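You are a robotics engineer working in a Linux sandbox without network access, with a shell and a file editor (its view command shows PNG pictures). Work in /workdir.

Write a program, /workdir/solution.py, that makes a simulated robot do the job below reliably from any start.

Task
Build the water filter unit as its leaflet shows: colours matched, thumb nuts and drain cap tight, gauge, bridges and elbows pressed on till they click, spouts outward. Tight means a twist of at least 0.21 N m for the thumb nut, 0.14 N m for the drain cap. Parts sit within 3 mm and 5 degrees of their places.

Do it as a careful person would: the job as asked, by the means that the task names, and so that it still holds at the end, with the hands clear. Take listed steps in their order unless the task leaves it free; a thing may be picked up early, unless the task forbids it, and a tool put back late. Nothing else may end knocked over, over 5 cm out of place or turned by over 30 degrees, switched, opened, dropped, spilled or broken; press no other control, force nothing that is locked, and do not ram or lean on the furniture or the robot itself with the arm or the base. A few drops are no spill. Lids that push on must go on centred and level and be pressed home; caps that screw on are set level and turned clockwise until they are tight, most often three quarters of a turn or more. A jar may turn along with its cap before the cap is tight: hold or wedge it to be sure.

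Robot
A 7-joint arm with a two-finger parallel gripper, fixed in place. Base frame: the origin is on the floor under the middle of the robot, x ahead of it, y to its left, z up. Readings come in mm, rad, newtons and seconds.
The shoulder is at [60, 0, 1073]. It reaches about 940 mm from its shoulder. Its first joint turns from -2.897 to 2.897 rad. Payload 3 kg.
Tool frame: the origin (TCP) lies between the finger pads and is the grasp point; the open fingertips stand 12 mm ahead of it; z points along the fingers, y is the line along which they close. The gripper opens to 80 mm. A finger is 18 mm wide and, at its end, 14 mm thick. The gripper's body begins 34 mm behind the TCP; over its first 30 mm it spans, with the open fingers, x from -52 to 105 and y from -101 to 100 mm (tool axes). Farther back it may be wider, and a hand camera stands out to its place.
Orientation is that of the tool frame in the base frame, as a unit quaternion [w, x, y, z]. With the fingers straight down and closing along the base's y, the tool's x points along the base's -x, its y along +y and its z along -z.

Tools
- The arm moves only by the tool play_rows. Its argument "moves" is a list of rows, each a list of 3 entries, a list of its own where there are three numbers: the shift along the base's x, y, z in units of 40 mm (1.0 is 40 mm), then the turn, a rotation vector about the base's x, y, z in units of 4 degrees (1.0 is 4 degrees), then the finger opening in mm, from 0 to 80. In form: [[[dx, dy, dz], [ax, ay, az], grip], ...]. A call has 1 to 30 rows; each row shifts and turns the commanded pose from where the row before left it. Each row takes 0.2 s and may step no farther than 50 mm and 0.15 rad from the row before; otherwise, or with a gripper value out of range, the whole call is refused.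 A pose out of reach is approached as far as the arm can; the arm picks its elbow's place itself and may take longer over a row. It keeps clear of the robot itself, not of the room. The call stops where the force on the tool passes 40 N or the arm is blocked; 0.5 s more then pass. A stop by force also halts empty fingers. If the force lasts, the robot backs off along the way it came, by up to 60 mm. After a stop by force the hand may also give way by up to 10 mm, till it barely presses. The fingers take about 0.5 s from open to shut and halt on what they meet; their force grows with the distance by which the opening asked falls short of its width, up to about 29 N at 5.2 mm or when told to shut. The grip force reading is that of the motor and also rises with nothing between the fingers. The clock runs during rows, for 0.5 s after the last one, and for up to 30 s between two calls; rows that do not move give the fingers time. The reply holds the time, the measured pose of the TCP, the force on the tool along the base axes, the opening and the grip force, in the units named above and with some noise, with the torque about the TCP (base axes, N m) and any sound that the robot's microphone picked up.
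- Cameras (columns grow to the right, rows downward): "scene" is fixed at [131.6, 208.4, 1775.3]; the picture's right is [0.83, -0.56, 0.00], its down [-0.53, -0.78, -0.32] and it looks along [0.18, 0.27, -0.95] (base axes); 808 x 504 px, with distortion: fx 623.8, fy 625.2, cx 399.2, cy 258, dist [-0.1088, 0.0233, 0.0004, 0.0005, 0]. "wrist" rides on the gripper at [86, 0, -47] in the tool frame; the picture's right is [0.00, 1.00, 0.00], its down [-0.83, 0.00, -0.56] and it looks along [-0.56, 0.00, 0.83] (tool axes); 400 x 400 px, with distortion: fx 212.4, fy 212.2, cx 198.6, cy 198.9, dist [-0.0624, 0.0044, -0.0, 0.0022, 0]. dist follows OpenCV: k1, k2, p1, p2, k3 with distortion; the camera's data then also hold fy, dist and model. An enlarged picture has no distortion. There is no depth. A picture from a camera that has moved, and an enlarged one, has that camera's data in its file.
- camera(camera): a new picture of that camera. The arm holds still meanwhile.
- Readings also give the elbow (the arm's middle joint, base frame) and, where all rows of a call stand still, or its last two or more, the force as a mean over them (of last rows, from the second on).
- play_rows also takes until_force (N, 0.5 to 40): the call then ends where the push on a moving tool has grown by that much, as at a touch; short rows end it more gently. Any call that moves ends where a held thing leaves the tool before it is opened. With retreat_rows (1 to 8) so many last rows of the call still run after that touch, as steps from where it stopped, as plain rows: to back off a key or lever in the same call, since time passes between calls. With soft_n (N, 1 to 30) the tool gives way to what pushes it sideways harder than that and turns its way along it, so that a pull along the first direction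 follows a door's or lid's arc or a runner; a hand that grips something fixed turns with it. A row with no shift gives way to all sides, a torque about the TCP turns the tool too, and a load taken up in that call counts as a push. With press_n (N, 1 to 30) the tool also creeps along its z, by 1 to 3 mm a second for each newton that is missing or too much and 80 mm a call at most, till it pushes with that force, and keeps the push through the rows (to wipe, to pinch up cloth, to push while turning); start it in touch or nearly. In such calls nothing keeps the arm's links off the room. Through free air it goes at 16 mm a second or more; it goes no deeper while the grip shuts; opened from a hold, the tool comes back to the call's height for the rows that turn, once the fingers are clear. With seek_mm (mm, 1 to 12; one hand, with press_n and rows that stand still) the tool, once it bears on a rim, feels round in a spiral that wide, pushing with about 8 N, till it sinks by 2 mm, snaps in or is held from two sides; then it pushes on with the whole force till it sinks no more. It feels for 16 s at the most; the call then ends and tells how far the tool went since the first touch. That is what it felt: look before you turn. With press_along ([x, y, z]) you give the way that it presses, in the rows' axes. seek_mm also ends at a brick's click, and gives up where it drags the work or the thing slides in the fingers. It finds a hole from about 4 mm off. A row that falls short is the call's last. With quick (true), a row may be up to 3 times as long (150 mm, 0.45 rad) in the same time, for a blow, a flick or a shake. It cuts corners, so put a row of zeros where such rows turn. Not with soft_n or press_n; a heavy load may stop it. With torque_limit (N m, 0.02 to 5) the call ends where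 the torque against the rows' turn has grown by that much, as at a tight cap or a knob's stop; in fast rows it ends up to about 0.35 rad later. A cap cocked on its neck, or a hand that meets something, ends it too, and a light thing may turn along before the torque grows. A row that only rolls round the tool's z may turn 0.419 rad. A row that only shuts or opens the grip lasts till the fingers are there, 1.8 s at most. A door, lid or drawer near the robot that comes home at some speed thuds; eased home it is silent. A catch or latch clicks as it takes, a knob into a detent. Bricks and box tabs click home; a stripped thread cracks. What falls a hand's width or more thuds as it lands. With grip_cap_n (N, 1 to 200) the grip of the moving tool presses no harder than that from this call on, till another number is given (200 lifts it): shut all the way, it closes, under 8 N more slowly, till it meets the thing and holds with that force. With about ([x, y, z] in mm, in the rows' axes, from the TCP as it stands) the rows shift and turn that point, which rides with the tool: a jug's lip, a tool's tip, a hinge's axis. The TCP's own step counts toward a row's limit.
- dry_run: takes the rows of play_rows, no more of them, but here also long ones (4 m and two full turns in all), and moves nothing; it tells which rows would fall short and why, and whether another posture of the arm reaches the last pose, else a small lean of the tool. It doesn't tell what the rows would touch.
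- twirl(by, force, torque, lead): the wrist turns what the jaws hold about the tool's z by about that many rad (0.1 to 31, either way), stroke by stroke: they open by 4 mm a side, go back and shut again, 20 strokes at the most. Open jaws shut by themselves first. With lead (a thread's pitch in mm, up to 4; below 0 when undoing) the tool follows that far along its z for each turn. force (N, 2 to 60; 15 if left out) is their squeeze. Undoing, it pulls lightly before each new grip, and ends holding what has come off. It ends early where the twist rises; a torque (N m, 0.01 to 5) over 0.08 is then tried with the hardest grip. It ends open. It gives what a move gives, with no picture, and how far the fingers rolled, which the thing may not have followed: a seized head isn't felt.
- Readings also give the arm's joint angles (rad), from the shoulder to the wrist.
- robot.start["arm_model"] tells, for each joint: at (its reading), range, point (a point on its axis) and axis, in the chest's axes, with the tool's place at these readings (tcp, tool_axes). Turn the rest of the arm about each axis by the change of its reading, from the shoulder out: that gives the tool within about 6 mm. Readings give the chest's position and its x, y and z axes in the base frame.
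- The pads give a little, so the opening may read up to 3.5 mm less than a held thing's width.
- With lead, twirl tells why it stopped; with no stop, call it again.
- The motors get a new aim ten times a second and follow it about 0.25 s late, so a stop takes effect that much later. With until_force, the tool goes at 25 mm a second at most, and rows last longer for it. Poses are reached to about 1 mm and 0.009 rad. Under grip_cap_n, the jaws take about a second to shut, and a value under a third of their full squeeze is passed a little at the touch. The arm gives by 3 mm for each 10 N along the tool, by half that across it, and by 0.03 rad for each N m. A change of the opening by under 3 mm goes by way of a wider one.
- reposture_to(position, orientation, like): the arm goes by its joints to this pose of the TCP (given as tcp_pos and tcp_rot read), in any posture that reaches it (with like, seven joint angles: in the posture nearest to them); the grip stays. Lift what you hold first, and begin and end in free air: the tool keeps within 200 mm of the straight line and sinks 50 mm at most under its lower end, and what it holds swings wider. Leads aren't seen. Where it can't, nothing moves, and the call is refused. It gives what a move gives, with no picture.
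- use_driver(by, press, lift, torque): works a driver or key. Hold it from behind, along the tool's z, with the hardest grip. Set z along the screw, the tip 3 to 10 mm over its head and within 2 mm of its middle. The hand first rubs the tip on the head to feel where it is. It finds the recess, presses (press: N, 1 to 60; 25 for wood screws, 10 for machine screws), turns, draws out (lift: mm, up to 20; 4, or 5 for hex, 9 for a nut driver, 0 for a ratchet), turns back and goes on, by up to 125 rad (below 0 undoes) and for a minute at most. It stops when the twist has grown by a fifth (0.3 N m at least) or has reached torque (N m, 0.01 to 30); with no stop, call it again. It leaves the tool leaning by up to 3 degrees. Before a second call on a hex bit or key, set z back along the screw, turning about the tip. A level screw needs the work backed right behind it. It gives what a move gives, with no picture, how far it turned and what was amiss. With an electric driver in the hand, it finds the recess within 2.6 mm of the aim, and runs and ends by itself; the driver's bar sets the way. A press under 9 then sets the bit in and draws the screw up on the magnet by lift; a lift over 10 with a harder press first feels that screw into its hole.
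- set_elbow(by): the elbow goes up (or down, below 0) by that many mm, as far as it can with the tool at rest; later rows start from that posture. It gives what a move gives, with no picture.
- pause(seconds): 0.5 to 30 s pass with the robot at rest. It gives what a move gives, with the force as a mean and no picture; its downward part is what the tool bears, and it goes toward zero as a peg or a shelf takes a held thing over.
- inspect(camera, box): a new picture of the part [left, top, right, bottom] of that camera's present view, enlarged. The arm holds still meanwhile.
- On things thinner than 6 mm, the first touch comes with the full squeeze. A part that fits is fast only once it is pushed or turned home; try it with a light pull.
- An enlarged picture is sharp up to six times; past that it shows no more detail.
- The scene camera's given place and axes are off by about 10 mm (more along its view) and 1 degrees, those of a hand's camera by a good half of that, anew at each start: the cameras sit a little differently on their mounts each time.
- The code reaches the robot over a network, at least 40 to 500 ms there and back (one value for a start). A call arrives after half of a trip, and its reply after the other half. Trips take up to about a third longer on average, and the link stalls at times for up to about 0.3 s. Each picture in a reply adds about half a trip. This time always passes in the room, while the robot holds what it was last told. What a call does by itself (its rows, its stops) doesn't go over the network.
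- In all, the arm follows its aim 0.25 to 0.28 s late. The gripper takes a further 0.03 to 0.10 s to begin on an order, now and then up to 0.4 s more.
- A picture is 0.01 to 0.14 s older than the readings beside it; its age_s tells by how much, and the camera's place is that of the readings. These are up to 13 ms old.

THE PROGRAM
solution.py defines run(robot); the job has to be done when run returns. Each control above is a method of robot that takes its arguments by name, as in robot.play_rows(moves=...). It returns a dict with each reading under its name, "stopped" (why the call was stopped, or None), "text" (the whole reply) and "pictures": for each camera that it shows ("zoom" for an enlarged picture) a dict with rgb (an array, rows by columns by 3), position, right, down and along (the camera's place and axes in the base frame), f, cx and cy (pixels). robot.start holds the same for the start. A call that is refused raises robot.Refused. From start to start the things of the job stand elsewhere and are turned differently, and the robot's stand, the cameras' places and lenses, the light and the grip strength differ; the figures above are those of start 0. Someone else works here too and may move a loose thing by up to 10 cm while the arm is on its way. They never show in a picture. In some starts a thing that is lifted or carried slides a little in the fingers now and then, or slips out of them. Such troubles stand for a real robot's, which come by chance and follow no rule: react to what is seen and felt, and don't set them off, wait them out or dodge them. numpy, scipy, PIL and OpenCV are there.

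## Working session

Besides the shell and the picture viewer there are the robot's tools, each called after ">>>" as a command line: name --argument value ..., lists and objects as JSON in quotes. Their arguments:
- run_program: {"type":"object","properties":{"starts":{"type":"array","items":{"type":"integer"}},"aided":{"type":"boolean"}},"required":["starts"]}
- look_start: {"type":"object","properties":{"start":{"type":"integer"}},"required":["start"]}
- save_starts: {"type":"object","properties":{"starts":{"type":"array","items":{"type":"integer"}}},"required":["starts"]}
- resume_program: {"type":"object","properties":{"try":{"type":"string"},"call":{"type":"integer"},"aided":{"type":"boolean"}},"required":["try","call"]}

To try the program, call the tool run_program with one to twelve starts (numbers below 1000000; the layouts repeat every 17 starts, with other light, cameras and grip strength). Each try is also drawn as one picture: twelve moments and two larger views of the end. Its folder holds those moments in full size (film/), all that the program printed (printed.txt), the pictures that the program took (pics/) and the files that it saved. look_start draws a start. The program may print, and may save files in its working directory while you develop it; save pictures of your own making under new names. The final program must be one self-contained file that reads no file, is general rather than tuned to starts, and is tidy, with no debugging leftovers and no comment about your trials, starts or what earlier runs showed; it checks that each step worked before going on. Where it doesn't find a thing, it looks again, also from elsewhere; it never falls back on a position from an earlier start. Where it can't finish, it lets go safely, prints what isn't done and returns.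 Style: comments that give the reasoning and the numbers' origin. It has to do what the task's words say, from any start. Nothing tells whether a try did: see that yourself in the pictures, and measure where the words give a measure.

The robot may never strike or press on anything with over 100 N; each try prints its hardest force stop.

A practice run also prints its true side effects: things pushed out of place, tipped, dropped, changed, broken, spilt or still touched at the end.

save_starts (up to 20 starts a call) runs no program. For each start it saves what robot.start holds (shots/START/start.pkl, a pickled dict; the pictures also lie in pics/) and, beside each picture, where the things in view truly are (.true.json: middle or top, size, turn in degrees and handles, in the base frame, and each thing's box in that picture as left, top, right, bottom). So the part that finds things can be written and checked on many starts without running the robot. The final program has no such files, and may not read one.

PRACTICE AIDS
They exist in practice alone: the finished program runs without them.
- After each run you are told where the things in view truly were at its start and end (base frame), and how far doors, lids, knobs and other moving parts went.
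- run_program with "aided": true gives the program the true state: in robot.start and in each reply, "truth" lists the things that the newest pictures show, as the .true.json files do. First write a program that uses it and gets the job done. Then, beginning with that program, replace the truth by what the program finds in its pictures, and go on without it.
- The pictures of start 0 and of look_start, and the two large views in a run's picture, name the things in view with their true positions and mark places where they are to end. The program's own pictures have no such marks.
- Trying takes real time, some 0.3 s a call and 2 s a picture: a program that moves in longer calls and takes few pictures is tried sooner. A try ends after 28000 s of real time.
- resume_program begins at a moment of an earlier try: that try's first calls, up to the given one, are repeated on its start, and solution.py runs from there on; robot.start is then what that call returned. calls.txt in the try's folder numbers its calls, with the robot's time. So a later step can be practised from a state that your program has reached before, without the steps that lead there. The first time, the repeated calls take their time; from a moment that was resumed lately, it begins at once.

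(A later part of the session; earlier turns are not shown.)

```bash
cd /workdir && cat src/20_arm.py src/30_parts.py src/32_steps.py src/40_room.py
```

```text
# ---------------------------------------------------------------- the arm's build

class Chain:
    """The arm's kinematics, from the model that the robot gives."""

    def __init__(self, start):
        model = start["arm_model"]
        chest = Pose(start["chest position"], np.array(start["chest axes"]).T)
        self.zero = np.array(model["at"])
        self.low, self.high = np.array(model["range"]).T
        self.middle = (self.low + self.high) / 2
        self.points = chest(model["point"])
        self.axes = np.array([unit(a) for a in model["axis"]]) @ chest.R.T
        self.tool = chest @ Pose(model["tcp"], turn(rotvec(np.array(model["tool_axes"]).T)))
        # Each joint's twist, as a 4 by 4 matrix.
        self.twists = np.zeros((7, 4, 4))
        self.twists[:, :3, :3] = np.cross(np.eye(3), self.axes[:, None])
        self.twists[:, :3, 3] = np.cross(self.points, self.axes)
        self.shoulder, self.centre = self.points[0], self.tool.inv()(self.points[5])

    def forward(self, q):
        """For joint angles (n by 7): the joints' points and axes, the tool's place and axes."""
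        angles = (q - self.zero).T[..., None, None]
        K = self.twists[:, None]
        links = np.eye(4) + np.sin(angles) * K + (1 - np.cos(angles)) * (K @ K)
        links = np.array(list(itertools.accumulate(links, np.matmul)))
        R, t = links[..., :3, :3], links[..., :3, 3]
        points, axes = ((R @ v[:, None, :, None])[..., 0].swapaxes(0, 1) for v in (self.points, self.axes))
        return points + t.swapaxes(0, 1), axes, R[-1] @ self.tool.p + t[-1], R[-1] @ self.tool.R

    def within_reach(self, p, R):
        """The wrist's centre lies on a circle round the tool's z; can the arm stretch to it?"""
        shoulder = np.einsum("ni,nij->nj", self.shoulder - p, R)
        upper, fore = np.linalg.norm(np.diff(self.points[[0, 3, 5]], axis=0), axis=1)
        across = np.hypot(*shoulder.T[:2]) - np.hypot(*self.centre[:2])
        return np.hypot(across, shoulder[:, 2] - self.centre[2]) < upper + fore

    def seeds(self, p, R, swivel):
        """Postures with the elbow up and, for a swivel of 0, over the arm's own plane."""
        q = np.tile([0, 0.5, swivel, 1.6, 0, 0.8, 0], (len(p), 1))
        bearing = np.arctan2(*(p - self.shoulder).T[1::-1])
        q[:, 0] = bearing - 0.4 * swivel
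        q[:, 6] = self.middle[6] + wrap(bearing - np.arctan2(-R[:, 0, 1], R[:, 1, 1]) - self.middle[6])
        return q

    def solve(self, p, R, seeds):
        """Joint angles for each place and axes of the tool, and whether they reach it.

        The third joint stays at its seed, which sets the elbow's swivel.
        """
        q = np.array(np.broadcast_to(seeds, (len(p), 7)), float)
        # The arm is straight at 0.47 rad of the elbow; the wrist keeps a reserve for drift.
        low, high = self.low + [.1, .1, 0, .45, .1, .1, .2], self.high - [.1, .1, 0, .05, .1, .1, .2]
        for _ in range(16):
            points, axes, tcp, tool = self.forward(q)
            spin = R @ tool.transpose(0, 2, 1)
            miss = np.hstack([(p - tcp) / 200, (spin - spin.transpose(0, 2, 1))[:, [2, 0, 1], [1, 2, 0]] / 2])
            if np.abs(miss).max() < 1e-3:
                break
            slopes = np.concatenate([np.cross(axes, tcp[:, None] - points) / 200, axes], 2)
            slopes[:, 2] = 0
            normal = slopes.transpose(0, 2, 1) @ slopes + 1e-3 * np.eye(6)
            step = (slopes @ np.linalg.solve(normal, miss[..., None]))[..., 0]
            step *= 0.4 / np.maximum(np.abs(step).max(1, keepdims=True), 0.4)
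            q = np.clip(q + step, low, high)
        return q, (np.abs(miss).max(1) < 3e-3) & (np.trace(spin, axis1=1, axis2=2) > 2)

    def forearm(self, q):
        """Balls that cover the wrist and the forearm in each posture."""
        points, axes, tcp, R = self.forward(q)
        wrist = np.stack([axes[:, 4], axes[:, 5], np.cross(axes[:, 4], axes[:, 5])], 2)
        # The wrist's housing runs on from its centre to the tool's axis.
        housing = np.append((points[:, 5] + tcp + R[..., 2] * self.centre[2]) / 2, np.full((len(q), 1), 48), 1)
        return np.concatenate([in_frames(FOREARM_BALLS, points[:, 5], wrist), housing[:, None]], 1)


def grid(*values):
    return np.array(list(itertools.product(*map(np.atleast_1d, values))), float)


def stacked(poses):
    return np.array([pose.p for pose in poses]), np.array([pose.R for pose in poses])


def in_frames(balls, origins, axes):
    centres = balls[:, :3] @ axes.transpose(0, 2, 1) + origins[:, None]
    return np.concatenate([centres, np.broadcast_to(balls[:, 3:], (*centres.shape[:2], 1))], 2)


# The robot's shape as balls (x, y, z, radius): the gripper's given sizes, the rest as the cameras show it.
FINGERTIP = 12.3
FINGER_BALLS = np.vstack([grid([-5, 5], [4, 10], [8.3, 1, -5], 4)]
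                         + [grid([-5, 5], 9 + 0.64 * back, -back, 5) for back in (5, 12, 19, 26, 33)])
HAND_BALLS = np.vstack([
    grid([-21, -7, 7, 21], np.linspace(-92, 92, 15), -44, 10.5),  # the palm
    grid(0, np.linspace(-72, 72, 5), [-68, -98], 32),             # the body
    grid(-41, [-11, 11], [-51, -68, -85], 13),                    # the box at its back
    grid([79, 94], [-10, 10], [-51, -66], 13), [(52, 0, -80, 22)],  # the camera on its stalk
    grid(-48, [-48, 48], -115, 22), grid(0, 0, [-140, -190, -245], 47)])  # the last link
# From the wrist's centre: along the forearm, along the wrist's axis, across both.
FOREARM_BALLS = np.vstack([
    [(25 * np.cos(a), -30, 25 * np.sin(a), 25) for a in np.arange(8) * np.pi / 4],  # the wrist's free end
    [(0, -8, 0, 49), (0, 20, 0, 49), (0, 50, 0, 52), (0, 80, 0, 52), (-50, 78, 0, 50), (-100, 72, 0, 48),
     (-150, 55, 0, 48), (-200, 20, 0, 58), (-250, 0, 0, 60), (-310, 0, 0, 62), (-384, 0, 0, 65)]])


def finger_balls(opening):
    finger = FINGER_BALLS + [0, opening / 2, 0, 0]
    return np.vstack([finger, finger * [1, -1, 1, 1]])


def finger_solids(opening):
    """What the gripper hides from its own camera, in the tool's frame."""
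    solids = [block((-29, 29), (-102, 102), (-126, -36), None)]
    for side in (-1, 1):
        for half, corners in ((8, [(0, 12.3), (13.5, 12.3), (0, -8.5), (14, -8.5)]),
                              (10, [(7, -5), (15, -1), (20, -37), (38, -37)])):
            solids.append(Solid([(x, side * (opening / 2 + y), z)
                                 for x in (-half, half) for y, z in corners], None))
    return solids


def hand_axes(yaw, lean=0.0):
    """The fingers point down and, with lean, toward yaw; the camera is on the far side of that."""
    return turn(yaw * UP) @ turn([0, -lean, 0]) @ np.diag([-1.0, 1, -1])


# ---------------------------------------------------------------- moving

class Setback(Exception):
    """A try went wrong in a way that a fresh look and another try may mend."""


class Arm:
    """Moves the tool and keeps the newest readings."""

    def __init__(self, robot):
        self.robot, self.state = robot, robot.start
        self.chain = Chain(robot.start)
        self.grip = float(np.clip(robot.start["width"], 0, 80))
        self.clicks, self.at_rest = 0, False

    @property
    def pose(self):
        w, x, y, z = self.state["tcp_rot"]
        return Pose(self.state["tcp_pos"], Rotation.from_quat([x, y, z, w]).as_matrix())

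    @property
    def q(self):
        return np.array(self.state["joint angles"], float)

    @property
    def width(self):
        return self.state["width"]

    def call(self, name, **arguments):
        """Runs a control; tells whether it ran to its end."""
        self.state = getattr(self.robot, name)(**arguments)
        heard = "".join(re.findall(r"heard:.*", self.state["text"]))
        self.clicks += bool(re.search("snap|click", heard))
        self.at_rest = name == "pause"
        return not self.state["stopped"]

    def rest(self):
        """The arm still creeps by some tenths of a mm when a move returns."""
        if not self.at_rest:
            self.call("pause", seconds=0.5)

    def play(self, steps, **how):
        """Plays (shift, turn) steps as rows, whose units are 40 mm and 4 degrees."""
        rows = [[(np.asarray(shift) / 40).tolist(), (np.asarray(spin) / (4 * DEG)).tolist(),
                 self.grip] for shift, spin in steps]
        return all(self.call("play_rows", moves=rows[i:i + 30], **how)
                   for i in range(0, len(rows), 30))

    def follow(self, poses, step=40.0, **how):
        """Goes through these poses on straight lines, in rows of at most step mm and 0.14 rad."""
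        steps = []
        for a, b in zip([self.pose] + poses, poses):
            shift, spin = b.p - a.p, rotvec(b.R @ a.R.T)
            n = int(max(np.linalg.norm(shift) / step, np.linalg.norm(spin) / 0.14)) + 1
            steps += [(shift / n, spin / n)] * n
        return self.play(steps, **how)

    def rise(self, by, step=30.0, **how):
        return self.follow([self.pose.raised(by)], step, **how)

    def stand(self, rows, **how):
        return self.play([(np.zeros(3), np.zeros(3))] * rows, **how)

    def fingers(self, opening):
        self.grip = float(np.clip(opening, 0, 80))
        self.stand(1)

    def settle(self, goal, q=None, within=0.5, points=((0, 0, 0),)):
        """Brings these points of the tool's frame to within so many mm of where the goal has them.

        Rows end up to some mm off; moves by the joints end within a mm, differently each time.
        """
        aim = goal
        for _ in range(5):
            x, y, z, w = Rotation.from_matrix(aim.R).as_quat()
            try:
                if not self.call("reposture_to", position=aim.p.tolist(), orientation=[w, x, y, z],
                                 like=(self.q if q is None else q).tolist()):
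                    return False
            except self.robot.Refused:
                return self.follow([goal], 10)
            if within < 1:
                self.rest()
            miss = np.linalg.norm((self.pose(points) - goal(points)) * [1, 1, 0.4], axis=1).max()
            if miss < within or miss > 4 + within:
                break
            aim = Pose(aim.p + 0.4 * (goal.p - self.pose.p), turn(0.4 * rotvec(goal.R @ self.pose.R.T)) @ aim.R)
        return miss < 2 + within
# ---------------------------------------------------------------- the kit
# Sizes are as measured in close pictures. Each part's origin is the middle of its foot.

@dataclass(eq=False)
class Kind:
    name: str
    solids: list
    paints: tuple      # the colours by which it is found
    width: float = 0   # between the pads
    waist: tuple = ()  # from which height to which the pads can bear on it
    grips: tuple = ()  # the TCP's usual height over its foot, and a higher one for tight places
    period: float = 0  # the turn after which it looks the same; 0 for round things
    count: int = 1
    spans: tuple = ()  # other ways to take it: the hand's yaw, the x of the grip's middle and its width
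    twist: float = 0   # the torque (N m) at which it counts as tight, if it is screwed on

    @cached_property
    def paint_middle(self):
        hulls = [ConvexHull(s.points) for s in self.solids if s.colour == self.paints[0]]
        return np.average([h.points.mean(0) for h in hulls], 0, [h.volume for h in hulls])

    @cached_property
    def corners(self):
        points = np.vstack([solid.points for solid in self.solids])
        return points[ConvexHull(points).vertices]


def cartridge(colour):
    return Kind(f"{colour} cartridge", [
        lathe([(24.4, 22.2), (120.2, 22.2)], colour), lathe([(0, 22), (24.4, 22)], "plastic"),
        lathe([(120.2, 22), (126, 22), (130, 18)], "plastic"),
        lathe([(130, 7), (147, 7), (148.7, 5.5)], "plastic")], (colour, "plastic"), 44, (0, 126), (117, 124))


def pipe_leg(x, colour):
    return lathe([(0, 8.5), (28, 8.5), (30, 6.5)], colour, (x, 0, 0))


def elbow(colour):
    return Kind(f"{colour} elbow", [
        pipe_leg(0, colour), lathe([(0, 6), (17, 6)], colour, (0, 0, 22.5), True),
        lathe([(17, 4), (22.7, 4)], "plastic", (0, 0, 22.5), True)], (colour, "plastic"),
        17, (0, 28), (20, 27), 2 * np.pi, spans=((np.pi / 2, 7.1, 31.2),))


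CAP = Kind("drain cap", [lathe([(0, 13.6), (15.5, 13.6), (18, 11.1)], "black")], ("black",),
           27, (0, 16), (15.5, 19), twist=0.14)
GAUGE = Kind("gauge", [lathe([(28, 16.5), (28.3, 16.5)], "white"), lathe([(14, 19), (28, 19)], "steel"),
                       lathe([(0, 11.5), (14, 11.5)], "stem")], ("white",), 38, (14, 28), (23, 30))
CARTRIDGES = {colour: cartridge(colour) for colour in ("orange", "black", "teal", "green")}
RING = Kind("seal ring", [lathe([(0, 13), (0.5, 13.5), (7.3, 13.5), (7.8, 13)], "red"),
                          lathe([(7.8, 7.5), (7.9, 7.5)], None)], ("red",), 27, (0, 7.5), (13.6,), count=4)
HEAD = Kind("head", [block((-156, 156), (-21, 21), (0, 22), "white")]
            + [block(xs, (-21, 21), (22, 22.3), colour)
               for xs, colour in (((-124, -106), "red"), ((106, 124), "blue"))]
            + [lathe([(22, 4), (33, 4), (34, 3)], "steel", (x, 0, 0))
               for x in (-96, -72, -40, -16, 16, 40, 72, 96)],
            ("red", "blue", "white"), 42, (0, 22), (18, 27), 2 * np.pi, spans=((0, -25, 42), (0, 25, 42)))
NUT = Kind("thumb nut", [lathe([(5.5, 14.8), (15, 14.8)], "brass"), lathe([(0, 8), (5.5, 8)], "brass")],
           ("brass",), 30, (5.5, 15), (15, 20), count=2, twist=0.21)
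BRIDGE = Kind("bridge", [pipe_leg(-16, "yellow"), pipe_leg(16, "yellow"),
                         lathe([(-16, 7), (16, 7)], "yellow", (0, 0, 22), True)], ("yellow",),
              14, (15, 28), (21, 27), np.pi, 3, ((np.pi / 2, 0, 49),))
ELBOWS = {colour: elbow(colour) for colour in ("red", "blue")}
KINDS = [HEAD, *CARTRIDGES.values(), GAUGE, CAP, BRIDGE, NUT, RING, *ELBOWS.values()]

# The base's frame: x runs from IN to OUT, z is the height over the bench.
PLATE_TOP, SOCKET_TOP, SHOULDER, SPIGOT_TOP = 26.0, 42.0, 156.0, 174.7
HEAD_SEAT, HEAD_TOP, NIPPLE_TOP, STUD_TOP = 164.6, 186.6, 198.6, 203.0
ROW_Y, SOCKET_XS, POST_XS = 24.0, (-84, -28, 28, 84), (-142, 142)
LABEL_SPOTS = np.array([(-134, -34, 26.4), (134, -34, 26.4)])
LABELS = [block((x - 12, x + 12), (y - 12, y + 12), (z - 0.1, z), colour)
          for (x, y, z), colour in zip(LABEL_SPOTS, ("red", "blue"))]
PLATE = block((-160, 160), (-60, 60), (0, PLATE_TOP), "plate")
SOCKETS = [lathe([(26, 26.7), (SOCKET_TOP, 26.7)], "socket", (x, ROW_Y, 0)) for x in SOCKET_XS]
STUBS = [lathe([(26, 4), (38, 4)], "brass", (-58, -33, 0)), lathe([(26, 4.7), (35, 4.7), (36, 4)], "brass", (58, -33, 0))]
POSTS = [lathe(profile, "post", (x, ROW_Y, 0)) for x in POST_XS
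         for profile in ([(26, 7), (HEAD_SEAT, 7)], [(HEAD_SEAT, 4), (STUD_TOP, 4)])]
BASE = Kind("base", [*LABELS, PLATE, *SOCKETS, *STUBS, *POSTS], ("red", "blue", "orange", "teal", "green", "brass"),
            period=2 * np.pi)


@dataclass(eq=False)
class Thing:
    kind: Kind
    pose: Pose

    @property
    def solids(self):
        return placed(self.kind.solids, self.pose)

    @property
    def hiders(self):
        return placed(self.kind.solids, self.pose, hide=True)
@dataclass(eq=False)
class Step:
    kind: Kind
    seat: Pose    # where the part's foot ends, in the base's frame
    mouth: float  # the height at which its foot meets the socket, spigot or stud
    host: Kind    # what carries that socket, spigot or stud

    @property
    def clicks(self):
        return self.kind in (GAUGE, BRIDGE, *ELBOWS.values())


def leaflet(colours):
    """The leaflet's steps 2 to 8; within each, the order is free."""
    def row(kind, x, seat, mouth, host, yaw=0.0):
        return Step(kind, Pose.flat(x, ROW_Y, seat, yaw), mouth, host)

    sockets = [(x, CARTRIDGES[colour]) for x, colour in zip(SOCKET_XS, colours)]
    return [[Step(CAP, Pose((58, -33, PLATE_TOP)), 36, BASE), Step(GAUGE, Pose((-58, -33, PLATE_TOP)), 38, BASE)],
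            [row(kind, x, PLATE_TOP, SOCKET_TOP, BASE) for x, kind in sockets],
            [row(RING, x, SHOULDER, SPIGOT_TOP, kind) for x, kind in sockets],
            [row(HEAD, 0, HEAD_SEAT, STUD_TOP, BASE)],
            [row(NUT, x, HEAD_TOP, STUD_TOP, HEAD) for x in POST_XS],
            [row(BRIDGE, x, HEAD_TOP, NIPPLE_TOP, HEAD) for x in (-56, 0, 56)],
            [row(ELBOWS["red"], -96, HEAD_TOP, NIPPLE_TOP, HEAD, np.pi),
             row(ELBOWS["blue"], 96, HEAD_TOP, NIPPLE_TOP, HEAD)]]
# ---------------------------------------------------------------- room to move
# Whatever stands on the bench counts as solid from the bench up, so a hand that is clear at
# its lowest point was clear all the way down.

# The least gaps, given how well each is placed, and those beyond which more room counts for nothing.
FINGER_GAPS, HAND_GAPS, ARM_GAPS = (1.5, 8.0), (5.0, 22.0), (6.0, 30.0)


def strain(gap, limits):
    """0 where there is all the room wanted, 1 where it is barely enough, inf below that."""
    need, want = limits
    return np.where(gap < need, np.inf, ramp(gap, want, need) ** 2)


@lru_cache(256)
def columns_of(kind, pose):
    """A thing as columns with rounded boxes for their plan: x, y, yaw, half sides, rounding, top."""
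    rows = []
    for solid in placed(kind.solids, pose):
        plan = solid.points[:, :2].astype(np.float32)
        (x, y), (a, b), angle = cv2.minAreaRect(plan)
        is_round = cv2.contourArea(cv2.convexHull(plan)) < 0.85 * a * b
        r = min(a, b) / 2 * is_round
        rows.append((x, y, angle * DEG, a / 2 - r, b / 2 - r, r, solid.points[:, 2].max()))
    return np.array(rows, np.float32)


def gaps(balls, columns, reach=40.0):
    """For each set of balls (sets by balls by 4), the least distance to a column, up to reach."""
    size = balls[..., 3:] + reach
    low, high = (balls[..., :3] - size).min((0, 1)), (balls[..., :3] + size).max((0, 1))
    span = np.hypot(columns[:, 3:4], columns[:, 4:5]) + columns[:, 5:6]
    near = np.all((columns[:, :2] + span > low[:2]) & (columns[:, :2] - span < high[:2]), 1)
    x, y, yaw, a, b, r, top = columns[near & (columns[:, 6] > low[2])].T
    balls = balls.astype(np.float32)
    dx, dy, dz = balls[..., :1] - x, balls[..., 1:2] - y, balls[..., 2:3] - top
    u = np.abs(dx * np.cos(yaw) + dy * np.sin(yaw)) - a
    v = np.abs(dy * np.cos(yaw) - dx * np.sin(yaw)) - b
    side = np.hypot(np.maximum(u, 0), np.maximum(v, 0)) + np.minimum(np.maximum(u, v), 0) - r
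    gap = np.hypot(np.maximum(side, 0), np.maximum(dz, 0)) + np.minimum(np.maximum(side, dz), 0)
    return np.min(gap - balls[..., 3:], axis=(1, 2), initial=reach)


class Relief:
    """The distance to the furniture, from a map of its heights in a frame on the bench."""

    EDGES, LEVELS = np.arange(-660, 661, 12.0), np.arange(0, 420, 4.0)

    def __init__(self, frame, tops):
        self.frame, self.tops = frame, tops
        self.spacing = np.array([12.0, 12.0, 4.0])
        self.field = ndimage.distance_transform_edt(tops[..., None] <= self.LEVELS, self.spacing).astype(np.float32)

    def gaps(self, balls):
        first = np.array([self.EDGES[:2].mean(), self.EDGES[:2].mean(), 0])
        where = (self.frame.inv()(balls[..., :3]) - first) / self.spacing
        distance = ndimage.map_coordinates(self.field, np.moveaxis(where, -1, 0), order=1, mode="nearest")
        return np.min(distance - balls[..., 3], axis=1)
```

```bash
cd /workdir && cat src/50_sight.py src/51_find.py src/52_relief.py
```

```text
# ---------------------------------------------------------------- seeing

class Eyes:
    """Takes pictures and corrects what the robot says of the hand camera's place."""

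    def __init__(self, robot, arm):
        self.robot, self.arm = robot, arm
        self.lens = View(robot.start["pictures"]["wrist"])
        self.mount = arm.pose.inv() @ self.lens.given
        self.offset, self.fix = np.zeros(3), np.zeros(6)
        self.gain = np.ones(3, np.float32)

    def develop(self, picture):
        view = View({**picture, "position": picture["position"] - self.offset}, self.fix)
        view.tool = self.arm.pose
        view.hiders = placed(finger_solids(self.arm.width), view.tool, hide=True)
        view.balance(self.gain)
        return view

    def wide(self):
        self.arm.rest()
        return self.develop(self.robot.camera(camera="wrist")["pictures"]["wrist"])

    def zoom(self, points, margin):
        """An enlarged picture of these points and margin mm about them; 68 px is the sharpest."""
        self.arm.rest()
        camera = (self.arm.pose @ self.mount).nudged(self.fix)
        points = np.atleast_2d(points)
        uv = self.lens.project(points, camera)
        depth = max(((points - camera.p) @ camera.R[:, 2]).min(), 30)
        size = self.lens.size.min()
        half = np.clip(np.ptp(uv, axis=0).max() / 2 + margin * self.lens.f[0] / depth, 34, size / 2)
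        middle = np.clip((uv.min(0) + uv.max(0)) / 2, half, size - half)
        box = [int(a) for a in (*(middle - half), *(middle + half))]
        return self.develop(self.robot.inspect(camera="wrist", box=box)["pictures"]["zoom"])

    def scene(self):
        view = View(self.robot.camera(camera="scene")["pictures"]["scene"])
        view.balance()
        return view

    def pose_for(self, point, axes, z):
        """The tool's pose with these axes and at the level z whose camera looks straight at the point."""
        along = axes @ self.mount.R[:, 2]
        place = point - axes @ self.mount.p
        return Pose(place + along * (z - place[2]) / along[2], axes)

    def calibrate(self, views, base):
        """Fits the camera's mount and the base's pose to many views of the two labels."""
        # The camera's given place and the TCP's reading differ by a steady mm or so.
        slopes = np.vstack([np.hstack([v.tool.R, np.eye(3)]) for v in views] + [0.1 * np.eye(6)[3:]])
        apart = np.concatenate([v.given.p - v.tool.p for v in views] + [np.zeros(3)])
        self.mount.p, self.offset = np.split(np.linalg.lstsq(slopes, apart, rcond=None)[0], 2)
        seen = []
        for view in views:
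            view.given = view.given.shifted(-self.offset)
            for spot, label in zip(LABEL_SPOTS, LABELS):
                places, areas = blobs(view, label.colour, base(spot)[2])
                miss = np.linalg.norm(places - base(spot), axis=1) + 1e3 * (abs(areas - 520) > 200)
                if miss.min(initial=1e3) < 30:
                    seen.append((view, spot, view.project(places[miss.argmin()])))
        if len(seen) < 6:
            raise Setback("the base's labels were seen too seldom")

        def pose_of(x):
            return base.nudged([*x[:3], 0, 0, x[3]])

        def camera_of(view, x):
            return view.given.nudged(x[4:])

        def misses(x):
            return np.concatenate([x / prior] + [
                (view.project(pose_of(x)(spot), camera_of(view, x)) - uv) / view.px_per_mm(base(spot))
                for view, spot, uv in seen])

        prior = np.array([20, 20, 20, 0.1, 6, 6, 6, 0.012, 0.012, 0.012])
        x = least_squares(misses, np.zeros(10), x_scale=prior, loss="soft_l1").x
        x, share = fit(views, BASE.solids, ("red", "blue"), pose_of, x, prior, (3, 1.5, 1, 1),
                       camera_of=camera_of)
        if share < 0.55:
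            raise Setback("the views of the base's labels disagree")
        self.fix = x[4:]
        return pose_of(x)


def blobs(view, colour, z, free=1):
    """The middles and areas of this paint's patches, taken to lie at the level z."""
    mask = (view.paint(colour) > 0.5).astype(np.uint8) & free
    _, _, stats, middles = cv2.connectedComponentsWithStats(mask)
    keep = stats[1:, cv2.CC_STAT_AREA] >= 4
    places = view.on_level(middles[1:][keep], z)
    scale = np.array([view.px_per_mm(p) for p in places])
    return places, stats[1:, cv2.CC_STAT_AREA][keep] / scale ** 2


def find_base(views, level):
    """A red and a blue label the right way apart on a dark plate; None if there is no such pair."""
    reds, blues = ([p for view in views for p, area in zip(*blobs(view, label.colour, level + PLATE_TOP))
                    if 120 < area < 900] for label in LABELS)
    plate = grid(np.linspace(-110, 110, 12), [-45, -30, -15, 0], PLATE_TOP)
    best, most = None, 0.45
    for red, blue in itertools.product(reds, blues):
        misfit = abs(np.linalg.norm(blue - red) / np.ptp(LABEL_SPOTS[:, 0]) - 1)
        if misfit > 0.08:
            continue
        pose = Pose.flat(*((red + blue) / 2), np.arctan2(*(blue - red)[1::-1]))
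        pose = pose @ Pose(-LABEL_SPOTS.mean(0))
        dark = np.zeros(len(plate), bool)
        for view in views:
            uv = view.project(pose(plate))
            rgb = view.sample(uv[None])[0]
            dark |= view.inside(uv) & (rgb.max(1) < 0.8 * view.grey) & (np.ptp(rgb, axis=1) < 0.3 * rgb.max(1))
        if dark.mean() - 3 * misfit > most:
            best, most = pose, dark.mean() - 3 * misfit
    return best
# ---------------------------------------------------------------- finding the parts

SURE = 0.62  # real parts score about 0.7 to 1, look-alikes in the leaflet or in shadows less


def contrast(view, thing, free):
    """How much more of the thing's paints there is within their outlines than around (up to 1).

    Only the free pixels count; None if too little of the thing is in sight.
    """
    paints, solids = [paint for paint in thing.kind.paints if paint in PAINTS], thing.solids
    uv = view.project(np.vstack([s.points for s in solids if s.colour in paints]))
    if view.inside(uv).mean() < 0.6:
        return None
    model = np.zeros(free.shape, np.uint8)
    # The cameras look down, so higher pieces cover lower ones.
    for solid in sorted(solids, key=lambda s: s.points[:, 2].max()):
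        view.fill(model, solid, 1 + (*paints, solid.colour).index(solid.colour))
    rim = 2 * int(5 * view.px_per_mm(thing.pose.p)) + 1
    shares = []
    for i, paint in enumerate(paints):
        want = (model == i + 1).astype(np.uint8)
        within = cv2.erode(want, cv2.getStructuringElement(cv2.MORPH_CROSS, (3, 3)))
        around = (cv2.dilate(want, np.ones((rim, rim))) - want) & free & (model == 0)
        if np.count_nonzero(within & free) > max(0.6 * np.count_nonzero(within), 8):
            shares.append(cv2.mean(view.paint(paint), within & free)[0] - cv2.mean(view.paint(paint), around)[0])
    return np.mean(shares) if shares else None


class Search:
    """Looks for things in a set of pictures, past the things that are already known."""

    def __init__(self, views, known):
        self.hiders = [solid for thing in known for solid in thing.hiders]
        self.free = {view: 1 - view.cover(self.hiders + view.hiders) for view in views}

    def ratings(self, thing, views=None):
        rated = [(contrast(view, thing, self.free[view]), view) for view in views or self.free]
        return sorted((pair for pair in rated if pair[0] is not None), key=lambda pair: -pair[0])

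    def score(self, thing, views=None):
        """Unknown things hide it in some views, so the better ones count. None if it is out of sight."""
        shares = [share for share, _ in self.ratings(thing, views)]
        return np.percentile(shares, 60) if shares else None

    def climbed(self, thing):
        """The thing slid on its level for as long as its score rises."""
        views = [view for _, view in self.ratings(thing)]
        views = views[::len(views) // 6 + 1]
        for step in (8, 8, 8, 4, 4):
            near = [Thing(thing.kind, thing.pose.shifted(by)) for by in step * grid([0, -1, 1], [0, -1, 1], 0)]
            thing = max(near, key=lambda thing: sum(share for share, _ in self.ratings(thing, views)))
        return thing

    def refined(self, thing, reaches):
        """The thing slid and turned on its level until it fits, and the share of outline that does."""
        def pose_of(x):
            return Pose(thing.pose.p + [x[0], x[1], 0], turn(x[2] * UP) @ thing.pose.R)

        views = [view for _, view in self.ratings(thing)[:6]] or list(self.free)
        spin = 0.5 if thing.kind.period or thing.pose.tilt > 0.5 else 1e-4
        x, share = fit(views, thing.kind.solids, thing.kind.paints, pose_of, np.zeros(3),
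                       np.array([30, 30, spin]), reaches, self.hiders)
        return Thing(thing.kind, pose_of(x)), share

    def patches(self, colour, z):
        """The middles of this paint's patches on whose place most views agree, the surest first."""
        places = [blobs(view, colour, z, free) for view, free in self.free.items()]
        places = np.vstack([middles[(areas > 60) & (areas < 9000)] for middles, areas in places])
        around = places[:, None] + grid([-6, 0, 6], [-6, 0, 6], 0)
        votes, seen = np.zeros((2, len(places)))
        for view, free in self.free.items():
            uv = view.project(around)
            u, v = np.clip(uv.round().astype(int), 0, view.size - 1).transpose(2, 0, 1)
            counts = view.inside(uv) * free[v, u]
            votes += np.sum(counts * view.paint(colour)[v, u], 1)
            seen += counts.sum(1)
        agreement, kept = votes / (seen + 3), []
        for i in np.argsort(-agreement):
            if agreement[i] > 0.25 and all(np.linalg.norm(places[i] - other) > 16 for other in kept):
                kept.append(np.median(places[np.linalg.norm(places - places[i], axis=1) < 20], axis=0))
        return kept

    def guesses(self, kind, level):
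        """Groups of poses; each group stands for one place where such a thing may be."""
        if kind is HEAD:
            reds, blues = (self.patches(colour, level + 22) for colour in ("red", "blue"))
            return [[Pose.flat(*(red + blue)[:2] / 2, level, np.arctan2(*(blue - red)[1::-1]))]
                    for red, blue in itertools.product(reds, blues)
                    if abs(np.linalg.norm(blue - red) - 230) < 15]
        middle = kind.paint_middle
        yaws = np.arange(0, max(kind.period, 1e-3) - 1e-6, 30 * DEG)
        return [[Pose.flat(*place, yaw) @ Pose(-middle) for yaw in yaws]
                for place in self.patches(kind.paints[0], level + middle[2])]

    def find(self, kind, level, allowed):
        """The things of this kind at allowed places, with their scores, the best first."""
        rough = []
        for poses in self.guesses(kind, level):
            things = [Thing(kind, pose) for pose in poses if allowed(pose.p)]
            if things:
                views = [view for _, view in self.ratings(things[0])[:4]]
                thing = max(things, key=lambda thing: self.score(thing, views) or 0) if things[1:] else things[0]
                rough.append((self.score(thing) or 0, thing))
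        kept = []
        for _, thing in sorted(rough, key=lambda pair: -pair[0])[:kind.count + 2]:
            thing, _ = self.refined(self.climbed(thing), (7, 5, 3))
            if all(np.linalg.norm(thing.pose.p - other.pose.p) > 20 for _, other in kept):
                kept.append((self.score(thing) or 0, thing))
        return sorted(kept, key=lambda pair: -pair[0])
# ---------------------------------------------------------------- the furniture's shape

def straightened(view):
    """The picture's fine detail without distortion, where it is valid, and its camera matrix."""
    K = np.array([[view.f[0], 0, view.c[0]], [0, view.f[1], view.c[1]], [0, 0, 1]])
    # Ratios to the neighbourhood don't depend on the exposure.
    detail = np.log(cv2.GaussianBlur(view.rgb.astype(np.float32), (0, 0), 0.6) + 20)
    detail -= cv2.GaussianBlur(detail, (0, 0), 3)
    valid = cv2.undistort(1 - view.cover(view.hiders), K, view.dist)
    return cv2.undistort(detail, K, view.dist), cv2.erode(valid, np.ones((13, 13))), K


def stereo_points(views, level, free):
    """Points on textured surfaces, for the first picture's free pixels, from others taken some cm off.

    Each height is tried in turn: at the right one, all pictures agree around a pixel.
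    """
    def power(image):
        return cv2.blur(cv2.transform(image * image, np.ones((1, 3))), (7, 7))

    (first, valid, K), eye = straightened(views[0]), views[0].pose
    free = cv2.erode(cv2.undistort(free, K, views[0].dist), np.ones((7, 7)))
    to_rays, contrast = eye.R @ np.linalg.inv(K), power(first) + 1e-4
    # Even steps in parallax, of about half a pixel, from below the bench to near the camera.
    drops = 1 / np.linspace(1 / (eye.p[2] - level + 60), 1 / 130, 130)
    cost = np.zeros((len(drops), *valid.shape), np.float32)
    for view in views[1:]:
        other, other_valid, K = straightened(view)
        for i, drop in enumerate(drops):
            plane = np.eye(3) - np.outer(eye.p - view.pose.p, UP) / drop
            moved, seen = (cv2.warpPerspective(image, K @ view.pose.R.T @ plane @ to_rays, valid.shape[::-1],
                                               flags=cv2.INTER_LINEAR | cv2.WARP_INVERSE_MAP)
                           for image in (other, other_valid))
            cost[i] += np.where(seen, power(first - moved) / contrast, 1) / (len(views) - 1)
    # Only edges themselves count, as the window smears them over their surroundings.
    rows, columns = np.nonzero(valid & free & (np.linalg.norm(first, axis=2) > 0.08))
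    cost = cost[:, rows, columns]
    best = cost.argmin(0)
    rival = np.where(np.abs(np.arange(len(drops))[:, None] - best) > 5, cost, 9).min(0)
    sure = (cost.min(0) < np.minimum(0.28, 0.5 * rival)) & (best > 0)
    rays = np.column_stack([columns, rows, np.ones(len(rows))])[sure] @ to_rays.T
    return eye.p - rays * (drops[best[sure]] / rays[:, 2])[:, None]


def leaflet_plane(points):
    """The frame of the steep plane that most points lie on (x level, y up it), and its range in x."""
    chance, best, plane = np.random.default_rng(0), np.zeros(0, int), None
    for a, b, c in points[chance.integers(len(points), size=(300, 3))]:
        normal = unit(np.cross(b - a, c - a) + 1e-9)
        near = np.flatnonzero(np.abs((points - a) @ normal) < 4)
        if 0.2 < abs(normal[2]) < 0.8 and len(near) > len(best):
            best = near
    if len(best) < 2000:
        return Pose(), (0, 0)
    middle = points[best].mean(0)
    normal = np.linalg.eigh(np.cov(points[best].T))[1][:, 0]
    normal *= np.sign(normal[2])
    level = unit(np.cross(UP, normal))
    plane = Pose(middle, np.column_stack([level, np.cross(normal, level), normal]))
    # Other things that the plane happens to cut give few points.
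    counts, edges = np.histogram(plane.inv()(points[best])[:, 0], np.arange(-400, 400, 4))
    dense = np.flatnonzero(counts > len(best) / 1000)
    return plane, (edges[dense[0]] - 4, edges[dense[-1] + 1] + 4)


def furniture_relief(points, base, known):
    """The relief of what the points show beside the known things' columns."""
    edges, levels, points = Relief.EDGES, Relief.LEVELS, base.inv()(points)
    cells = (edges[1:] + edges[:-1]) / 2
    middles, shape = grid(cells, cells, 0), (len(cells), len(cells))
    # Parts lie close under the leaflet, so it gets a plane of its own, up to its top at 270.
    plane, (left, right) = leaflet_plane(points[(points[:, 2] > 30) & (np.abs(points[:, 0]) < 330)])
    x, _, over = plane.inv()(middles).T
    leaflet = -over / plane.R[2, 2]
    leaflet = np.where((x > left) & (x < right) & (leaflet < 330), leaflet.clip(0, 270), 0).reshape(shape)
    x, _, over = plane.inv()(points).T
    counts = np.histogramdd(points[(x < left) | (x > right) | (over > 20)], (edges, edges, levels))[0]
    # Stereo smears a thing by about 10 mm, and the bench itself by as much in height.
    beside = gaps(np.append(base(middles), 0 * middles[:, :1], 1)[:, None], known).reshape(shape) > 14
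    counts *= beside[..., None] * (levels[1:] > 12)
    # False matches come in small clumps, or hang in the air; real surfaces give hundreds of points.
    dense = ndimage.uniform_filter(counts, (3, 3, 7), mode="constant") * 63 > 40
    clumps = ndimage.label(ndimage.maximum_filter(dense, (3, 3, 7)))[0]
    solid = (counts > 1) & dense & np.isin(clumps, clumps[..., levels[1:] < 120])
    tops = (solid * levels[1:]).max(2).astype(np.float32)
    tops *= (tops > 60) | (ndimage.uniform_filter(np.sign(tops), 5) > 0.25)
    # Plain patches between the edges give no points, so gaps of a few cm are filled.
    tops = cv2.morphologyEx(tops, cv2.MORPH_CLOSE, np.ones((5, 5))) * beside
    # The tips of tall things are often missed.
    return Relief(base, np.maximum(tops + 0.15 * np.maximum(tops - 50, 0), leaflet))
```

```bash
cd /workdir && cat src/60_plan.py src/62_grips.py
```

```text
# ---------------------------------------------------------------- planning

OVERHEAD = 175.0  # at this height the fingertips pass over any loose part, wherever it has got to
NO_LOAD = np.zeros((0, 4))


class Bench:
    """What is known to stand where."""

    def __init__(self, shoulder):
        # A first guess at the bench's height; the views of the base's labels measure it.
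        self.base = Thing(BASE, Pose((0, 0, 740.0)))
        self.loose, self.fitted = [], []
        self.area = None  # a polygon that surely lies on the bench
        # Till the bench is surveyed, all of it counts as being as high as a standing leaflet.
        self.furniture = Relief(self.base.pose, np.full((2, 2), 270))
        self.trunk = np.float32([[*shoulder[:2], 0, 0, 0, 110, shoulder[2] + 60]])

    @property
    def level(self):
        return self.base.pose.p[2]

    def things(self, without=()):
        return [thing for thing in [self.base] + self.fitted + self.loose if thing not in without]

    def columns(self, without=(), extra=()):
        return np.vstack([self.trunk] + [columns_of(thing.kind, thing.pose)
                                         for thing in self.things(without) + list(extra)])

    def hiders(self, without=()):
        return [solid for thing in self.things(without) for solid in thing.hiders]

    def move_base(self, pose):
        shift = pose @ self.base.pose.inv()
        for thing in [self.base] + self.fitted:
            thing.pose = shift @ thing.pose


class Pilot:
    """Chooses postures and paths that keep the robot clear of what is on the bench."""

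    def __init__(self, arm, bench):
        self.arm, self.bench, self.chain = arm, bench, arm.chain

    def bearing(self, point):
        return np.arctan2(*(point - self.chain.shoulder)[1::-1])

    def balls(self, q, opening, load=NO_LOAD):
        """Balls that cover the arm and what it carries, in each posture."""
        *_, tcp, R = self.chain.forward(q)
        return np.concatenate([in_frames(np.vstack([finger_balls(opening), HAND_BALLS, load]), tcp, R),
                               self.chain.forearm(q)], 1)

    def room(self, balls, columns, reach):
        return np.minimum(gaps(balls, columns, reach), self.bench.furniture.gaps(balls))

    def hand_strain(self, p, R, opening, columns):
        fingers, hand = in_frames(finger_balls(opening), p, R), in_frames(HAND_BALLS, p, R)
        # What the fingertips stay above, such as a part's seat, doesn't cramp them.
        tips = (fingers[..., 2] - fingers[..., 3]).min()
        height = (hand[..., 2] - hand[..., 3]).min(1) - self.bench.level
        return (strain(self.room(fingers, columns[columns[:, 6] > tips], FINGER_GAPS[1]), FINGER_GAPS)
                + strain(np.minimum(self.room(hand, columns, HAND_GAPS[1]), height), HAND_GAPS))

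    def arm_strain(self, q, columns):
        # A wrist near its stops or a nearly straight elbow leaves little freedom to correct.
        return (strain(self.room(self.chain.forearm(q), columns, ARM_GAPS[1]), ARM_GAPS) + 0.3 * np.abs(q[:, 2])
                + 0.1 * ((q - self.chain.middle)[:, 6] / 2.5) ** 4 + 0.3 * ramp(q[:, 3], 1.0, 0.5))

    def rate(self, tools, opening, columns):
        """The best posture for each tool pose, and how awkward it is; inf where there is none."""
        p, R = stacked(tools)
        q, (hand, arm) = np.zeros((len(p), 7)), np.full((2, len(p)), np.inf)
        near = self.chain.within_reach(p, R)
        if near.any():
            hand[near] = self.hand_strain(p[near], R[near], opening, columns)
        # The elbow swings aside only where that may get the forearm past something.
        for swivel in (0, -0.4, 0.4, -0.8, 0.8, -1.2, 1.2):
            todo = np.flatnonzero(hand + 0.3 * abs(swivel) + 0.3 < (hand + arm).min() if swivel else hand < np.inf)
            if len(todo):
                postures, reached = self.chain.solve(p[todo], R[todo], self.chain.seeds(p[todo], R[todo], swivel))
                cost = np.where(reached, self.arm_strain(postures, columns), np.inf)
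                better = cost < arm[todo]
                q[todo[better]], arm[todo[better]] = postures[better], cost[better]
        return q, hand + arm

    def widest_roll(self, tool, q, opening, limit):
        """The longest arc that the last joint alone can turn there: the turn to its start, and its length."""
        turns = np.arange(self.chain.low[6] + 0.3, self.chain.high[6] - 0.3, 3 * DEG) - q[6]
        tools = [tool @ Pose.flat(0, 0, 0, by) for by in turns]
        arcs, count = ndimage.label(self.hand_strain(*stacked(tools), opening, self.bench.columns()) <= limit)
        if not count:
            raise Setback("no room to turn the hand")
        arc = turns[arcs == 1 + np.bincount(arcs)[1:].argmax()]
        return arc[0], arc[-1] - arc[0]

    def route(self, goal, q, load):
        """The lowest way to the goal: straight up, across by the joints and straight down."""
        start, columns = self.arm.pose, self.bench.columns()
        for height in np.arange(min(start.p[2], goal.p[2]), self.bench.level + 520, 20):
            tops = [pose.raised(max(height - pose.p[2], 0)) for pose in (start, goal)]
            ends, reached = self.chain.solve(*stacked(tops), [self.arm.q, q])
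            rows = int(max(np.abs(ends[1] - ends[0]) / [.05, .07, .1, .07, .1, .1, .12])) + 1
            path = np.linspace(*ends, 3 * rows + 1)
            *_, tcp, R = self.chain.forward(path)
            balls = self.balls(path, self.arm.width, load)
            lowest = (balls[..., 2] - balls[..., 3]).min() - self.bench.level
            if reached[1] and self.room(balls, columns, 20).min() > 18 and lowest > OVERHEAD - 20:
                return [tops[0], *map(Pose, tcp[3:-1:3], R[3:-1:3]), tops[1]], ends[1]
        raise Setback("no clear way there")

    def travel(self, goal, q, load=NO_LOAD):
        """Goes to the goal in the posture q; load holds balls for a thing in the hand."""
        way, posture = self.route(goal, q, load)
        if not (self.arm.follow(way) and self.arm.settle(way[-1], posture, within=4)
                and (way[-1].p[2] < goal.p[2] + 1 or self.arm.follow([goal]))):
            raise Setback("stopped on the way")

    def visit(self, goals):
        """Goes to the first of these poses that has room; False if none has."""
        q, cost = self.rate(goals, self.arm.grip, self.bench.columns())
        for i in np.flatnonzero(cost < 0.5)[:1]:
            self.travel(goals[i], q[i])
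            return True
        return False
# ---------------------------------------------------------------- choosing grips

RELEASE = 9.0  # how much wider than a part the fingers open to let it go, or to take it in a tight place
AWKWARD = 1.3  # from this cost on, a part is better moved to an open place first


@dataclass(eq=False)
class Grip:
    """The tool's pose in a part's frame, the width between the pads and how insecure that is."""
    pose: Pose
    width: float
    cost: float


@dataclass
class Reach:
    """A pose of the tool, the arm's posture there and how awkward that is."""
    tool: Pose = None
    q: np.ndarray = None
    opening: float = 0
    cost: float = 0
    sweep: float = 0  # how far along its y the tool stands off the part, which one finger then sweeps in


@dataclass
class Move:
    """A way to take a thing to its seat or, with no step, to a free place on the bench."""
    thing: Thing
    grip: Grip = None
    pick: Reach = None
    place: Reach = None
    cost: float = np.inf
    step: Step = None

    def __bool__(self):
        return bool(self.cost < np.inf)

    @property
    def goal(self):
        return self.place.tool @ self.grip.pose.inv()


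def cheapest(options):
    return min(options, key=lambda option: option.cost)


def first(moves):
    return next(filter(None, moves), Move(None))


@lru_cache
def spins(period):
    """The turns about its axis after which a part looks the same."""
    return [Pose.flat(0, 0, 0, yaw) for yaw in np.arange(0, 2 * np.pi - 1e-6, period or 5 * DEG)]


@lru_cache
def grips(kind, upright):
    """The ways to hold a standing part, the best first.

    The flat pads keep a part as it stood, so the hand may lean, which lengthens its reach.
    """
    if kind is BASE:
        return [Grip(Pose((x, ROW_Y, PLATE_TOP + 15), hand_axes(yaw)), 53.4, 0)
                for x in SOCKET_XS[1:3] for yaw in (0, np.pi)]
    spans = [(0, 0, kind.width), *kind.spans]
    axis, options = grid(0, 0, np.arange(*kind.waist, 0.5)), []
    for lean, height, (yaw, x, width), side, short in itertools.product(
            np.array([0] if upright else [0, -10, 10, -20, 20, -30, 30, -40, -50]) * DEG, kind.grips, spans,
            (0, np.pi) if kind.period > np.pi else (0,), (0,) if kind.period or upright else (0, 6)):
        # The fingers' lowest corner stays a good mm over the part's foot.
        z = max(height, FINGERTIP * np.cos(lean) + 9 * np.sin(abs(lean)) + 1.3)
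        pose = Pose((x - short * np.sign(lean), 0, z), hand_axes(yaw + side, lean))
        # The pads span 18 mm in x and reach from -8 to 12 in z; a long line of touch holds best.
        touch = np.sum(np.all(np.abs(pose.inv()(axis + [x, 0, 0]) - [0, 0, 2]) < [9, 1, 10], 1)) / 2
        if touch >= 4 and (lean or not short):
            options.append(Grip(pose, width, 0.6 * lean ** 2 + 0.15 * (height > kind.grips[0])
                                + 0.05 * short + 0.4 * bool(yaw or x) + 0.2 * ramp(touch, 6, 4)))
    return sorted(options, key=lambda grip: grip.cost)


class Planner:
    """Decides which part is moved next, and finds grips with room at both ends of its way."""

    def __init__(self, pilot):
        self.pilot, self.bench = pilot, pilot.bench
        self.checked, self.picks = set(), {}
        self.reserved = []  # pairs of a thing that is being freed and balls for the room that this needs
        self.home, self.slid_for = None, []  # the base as it stood before it was slid aside, and for what

    def balls(self, reach):
        return self.pilot.balls(reach.q[None], reach.opening)

    def reach(self, poses, grip, opening, columns, span=0, sweep=0):
        """The least awkward way to hold a part so in one of these poses, with span more to either side."""
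        hold = grip.pose @ Pose((0, sweep, 0))
        tools = [pose @ hold for pose in poses]
        q, cost = self.pilot.rate(tools, opening, columns)
        cost = np.max([np.roll(cost, by) for by in range(-span, span + 1)], 0)
        i = cost.argmin()
        return Reach(tools[i], q[i], opening, cost[i], sweep)

    def pick(self, thing, grip, columns):
        """Wide open fingers are safest; in tight places they open less, or come down off centre."""
        known = self.picks.setdefault((thing.pose, self.bench.furniture, hash(columns.tobytes())), {})
        if grip not in known:
            poses, best = [thing.pose @ spin for spin in spins(thing.kind.period)], Reach(cost=np.inf)
            ways = [(0, grip.width + 2 * RELEASE, 0), (0.15, grip.width + RELEASE, 0)]
            # Only squat parts slide without tipping.
            sweep = {HEAD: 8, GAUGE: 16, NUT: 20, CAP: 20, RING: 20}.get(thing.kind)
            if sweep:
                ways += [(0.6, grip.width + RELEASE + 2 * sweep, side * sweep) for side in (-1, 1)]
            for cost, opening, sweep in ways:
                if best.cost > cost + 0.05:
                    reach = self.reach(poses, grip, opening, columns, sweep=sweep)
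                    best = cheapest([best, replace(reach, cost=reach.cost + cost)])
            known[grip] = best
        return known[grip]

    def move(self, thing, goals, columns, step=None, limit=np.inf):
        """The best way to bring the thing to one of the goals, or with none, just to take it."""
        best, screwed = Move(thing), bool(step and thing.kind.twist)
        for grip in grips(thing.kind, screwed or thing.kind is HEAD):
            if grip.cost >= min(best.cost - 0.1, limit):
                break
            pick = self.pick(thing, grip, columns)
            if grip.cost + pick.cost < min(best.cost - 0.1, limit):
                # Screwing takes strokes of 60 degrees at least.
                place = self.reach(goals, grip, grip.width + RELEASE, columns, 6 * screwed) if goals else Reach()
                best = cheapest([best, Move(thing, grip, pick, place, grip.cost + pick.cost + place.cost, step)])
        return best

    def taking(self, thing, without=(), limit=np.inf):
        return self.move(thing, None, self.bench.columns([thing, *without]), limit=limit)

    def fitting(self, thing, step, base, columns, limit=np.inf):
        return self.move(thing, [base.pose @ step.seat @ spin for spin in spins(step.kind.period)], columns, step, limit)

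    def later(self, thing, steps, without=(), limit=np.inf):
        """The cost of fitting the thing once its turn has come and the unit has grown."""
        bench, base = self.bench, self.home or self.bench.base
        turn_of = {step.kind: n for n, group in enumerate(steps) for step in group}
        n = turn_of[thing.kind]
        step = next(step for step in steps[n] if step.kind is thing.kind)
        gone = [other for other in bench.loose if turn_of[other.kind] < n]
        seated = [Thing(s.kind, base.pose @ s.seat) for s in sum(steps[:n + 1], []) if s is not step]
        return self.fitting(thing, step, base, bench.columns([thing, bench.base, *gone, *without], [base, *seated]),
                            limit).cost

    def free_places(self, thing):
        """Places on the bench within easy reach, the roomiest first."""
        bench = self.bench
        places = bench.base.pose(grid(np.arange(-450, 450, 15), np.arange(-300, 300, 15), 0))
        away = np.linalg.norm((places - self.pilot.chain.shoulder)[:, :2], axis=1)
        places = places[(away > 280) & (away < 760)
                        & [cv2.pointPolygonTest(bench.area, tuple(p[:2]), False) > 0 for p in places]]
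        balls = np.append(places, np.zeros((len(places), 1)), 1)[:, None]
        columns = bench.columns([thing])
        # The fingers need room from all things, the hand, which is thrice as wide, from tall ones.
        tall = columns[:, 6] > bench.level + (60 if thing.kind.grips[0] < 60 else 170)
        room = np.min([gaps(balls, columns, 90), gaps(balls, columns[tall], 270) / 3 + 10,
                       bench.furniture.gaps(balls)], 0)
        while room.max() > 32:
            place = places[room.argmax()]
            room[np.linalg.norm(places - place, axis=1) < 45] = 0
            yield place

    def aside(self, thing, steps):
        """A move to a free place from which the thing will be easy to fit."""
        kind, best = thing.kind, Move(thing)
        taking = self.taking(thing)
        if kind is HEAD or not taking:
            return best
        columns, period = self.bench.columns([thing]), min(kind.period, np.pi)
        options = (Thing(kind, Pose.flat(*place, yaw)) for place in self.free_places(thing)
                   for yaw in np.arange(0, period or 0.1, 30 * DEG) + self.bench.base.pose.yaw)
        reserved = [balls for other, balls in self.reserved if other is not thing and other in self.bench.things()]
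        options = (moved for moved in options
                   if all(gaps(balls, columns_of(kind, moved.pose)) > 25 for balls in reserved))
        for moved in itertools.islice(options, 48 if period else 12):
            cost = self.later(moved, steps, [thing], AWKWARD - 0.2)
            if cost < AWKWARD - 0.2:
                move = self.move(thing, [moved.pose @ spin for spin in spins(period)], columns, limit=best.cost - cost)
                best = cheapest([best, replace(move, cost=move.cost + cost)])
                if best.cost < taking.cost + 0.6:
                    break
        return best

    def putting_down(self, kind, grip, origin):
        """Where the part in the hand can be stood: where it came from, or else on a free place."""
        others = (Pose.flat(*place, origin.yaw) for place in self.free_places(Thing(kind, origin)))
        for pose in itertools.chain([origin], [] if kind is HEAD else others):
            poses = [pose @ spin for spin in spins(min(kind.period, np.pi))]
            reach = self.reach(poses, grip, grip.width + RELEASE, self.bench.columns())
            if reach.cost < np.inf:
                yield Move(Thing(kind, origin), grip, place=reach, cost=reach.cost)

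    def unblocking(self, thing, steps):
        """A move that clears away a loose part that keeps the hand from the thing."""
        def remoteness(other):
            return np.linalg.norm(other.pose.p - thing.pose.p) / (1 + other.kind.waist[1] / 60)

        blockers = sorted((other for other in self.bench.loose if other is not thing and other.kind is not HEAD),
                          key=remoteness)[:6]
        freed = self.taking(thing, blockers)
        enough = min(self.taking(thing).cost - 0.5, freed.cost + 0.5)
        if not freed.cost < enough:
            return Move(thing)
        for blocker in blockers[::-1]:
            fewer = [other for other in blockers if other is not blocker]
            move = self.taking(thing, fewer, enough)
            if move.cost < enough:
                blockers, freed = fewer, move
        self.reserved.append((thing, self.balls(freed.pick)))
        return first(self.aside(blocker, steps) for blocker in blockers)

    def sliding(self, thing, steps):
        """A move toward sliding the base so that its post no longer keeps the arm from the thing."""
        bench, options = self.bench, []
        if self.home or self.slid_for.count(thing) > 1:
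            return Move(thing)
        base, now = bench.base, self.taking(thing, bench.loose).cost
        for shift in [(0, -25), *grid([-45, 45, -70, 70, -100, 100], 0)]:
            slid = Thing(BASE, base.pose @ Pose((*shift, 0)))
            freed = self.move(thing, None, bench.columns(bench.things(), [slid]), limit=2.5)
            slide = self.move(base, [slid.pose], bench.columns([base] + bench.loose))
            if freed.cost < now - 0.6 and slide:
                plate = grid(np.linspace(-155, 155, 26), np.linspace(-55, 55, 10), 4, 8)
                track = np.hstack([in_frames(plate, *stacked([slide.goal])), in_frames(plate, *stacked([base.pose])),
                                   self.balls(slide.pick), self.balls(slide.place)])
                in_way = [other for other in bench.loose if gaps(track, columns_of(other.kind, other.pose)) < 5]
                if not any(other is thing or other.kind is HEAD for other in in_way):
                    options.append((freed.cost + 0.3 * len(in_way) + np.linalg.norm(shift) / 200,
                                    slide, in_way, [(base, track), (thing, self.balls(freed.pick))]))
        for _, slide, in_way, needs in sorted(options, key=lambda option: option[0]):
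            self.reserved += needs
            if not in_way:
                self.home = Thing(BASE, base.pose)
                self.slid_for.append(thing)
                return slide
            move = first(remedy(other, steps) for remedy in (self.aside, self.unblocking) for other in in_way)
            if move:
                return move
        return Move(thing)

    def sliding_back(self):
        base, home, self.home = self.bench.base, self.home, None
        if home and np.linalg.norm(home.pose.p - base.pose.p) > 12:
            return self.move(base, [Pose(home.pose.p, base.pose.R)], self.bench.columns([base]))
        return Move(base)

    def making_room(self, things, steps):
        """A move that gets one of these things out of a place where it is, or will be, hard to take."""
        costs = {thing: self.later(thing, steps) for thing in things}
        hard = {thing: self.taking(thing).cost for thing in things if costs[thing] > AWKWARD}
        return first(itertools.chain(
            (self.aside(thing, steps) for thing in hard if hard[thing] < min(AWKWARD, costs[thing] - 0.5)),
            (self.unblocking(thing, steps) for thing in hard if hard[thing] >= AWKWARD),
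            (self.sliding(thing, steps) for thing in hard if hard[thing] > 1.9),
            (self.aside(thing, steps) for thing in hard if AWKWARD <= hard[thing] < costs[thing] - 0.5)))

    def next_move(self, steps):
        """steps holds what remains of the leaflet, in groups."""
        bench = self.bench
        # What the growing unit would shut in is first set down in the open.
        move = self.making_room([thing for thing in bench.loose if thing not in self.checked], steps) or self.sliding_back()
        if move:
            self.checked.clear()
            return move
        self.checked, self.reserved = set(bench.loose), []
        due = {step.kind: step for step in steps[0][::-1]}
        things = [thing for thing in bench.loose if thing.kind in due]
        moves = [self.fitting(thing, due[thing.kind], bench.base, bench.columns([thing])) for thing in things]
        return cheapest(moves + [Move(None)]) or first(self.unblocking(thing, steps) for thing in things)
```

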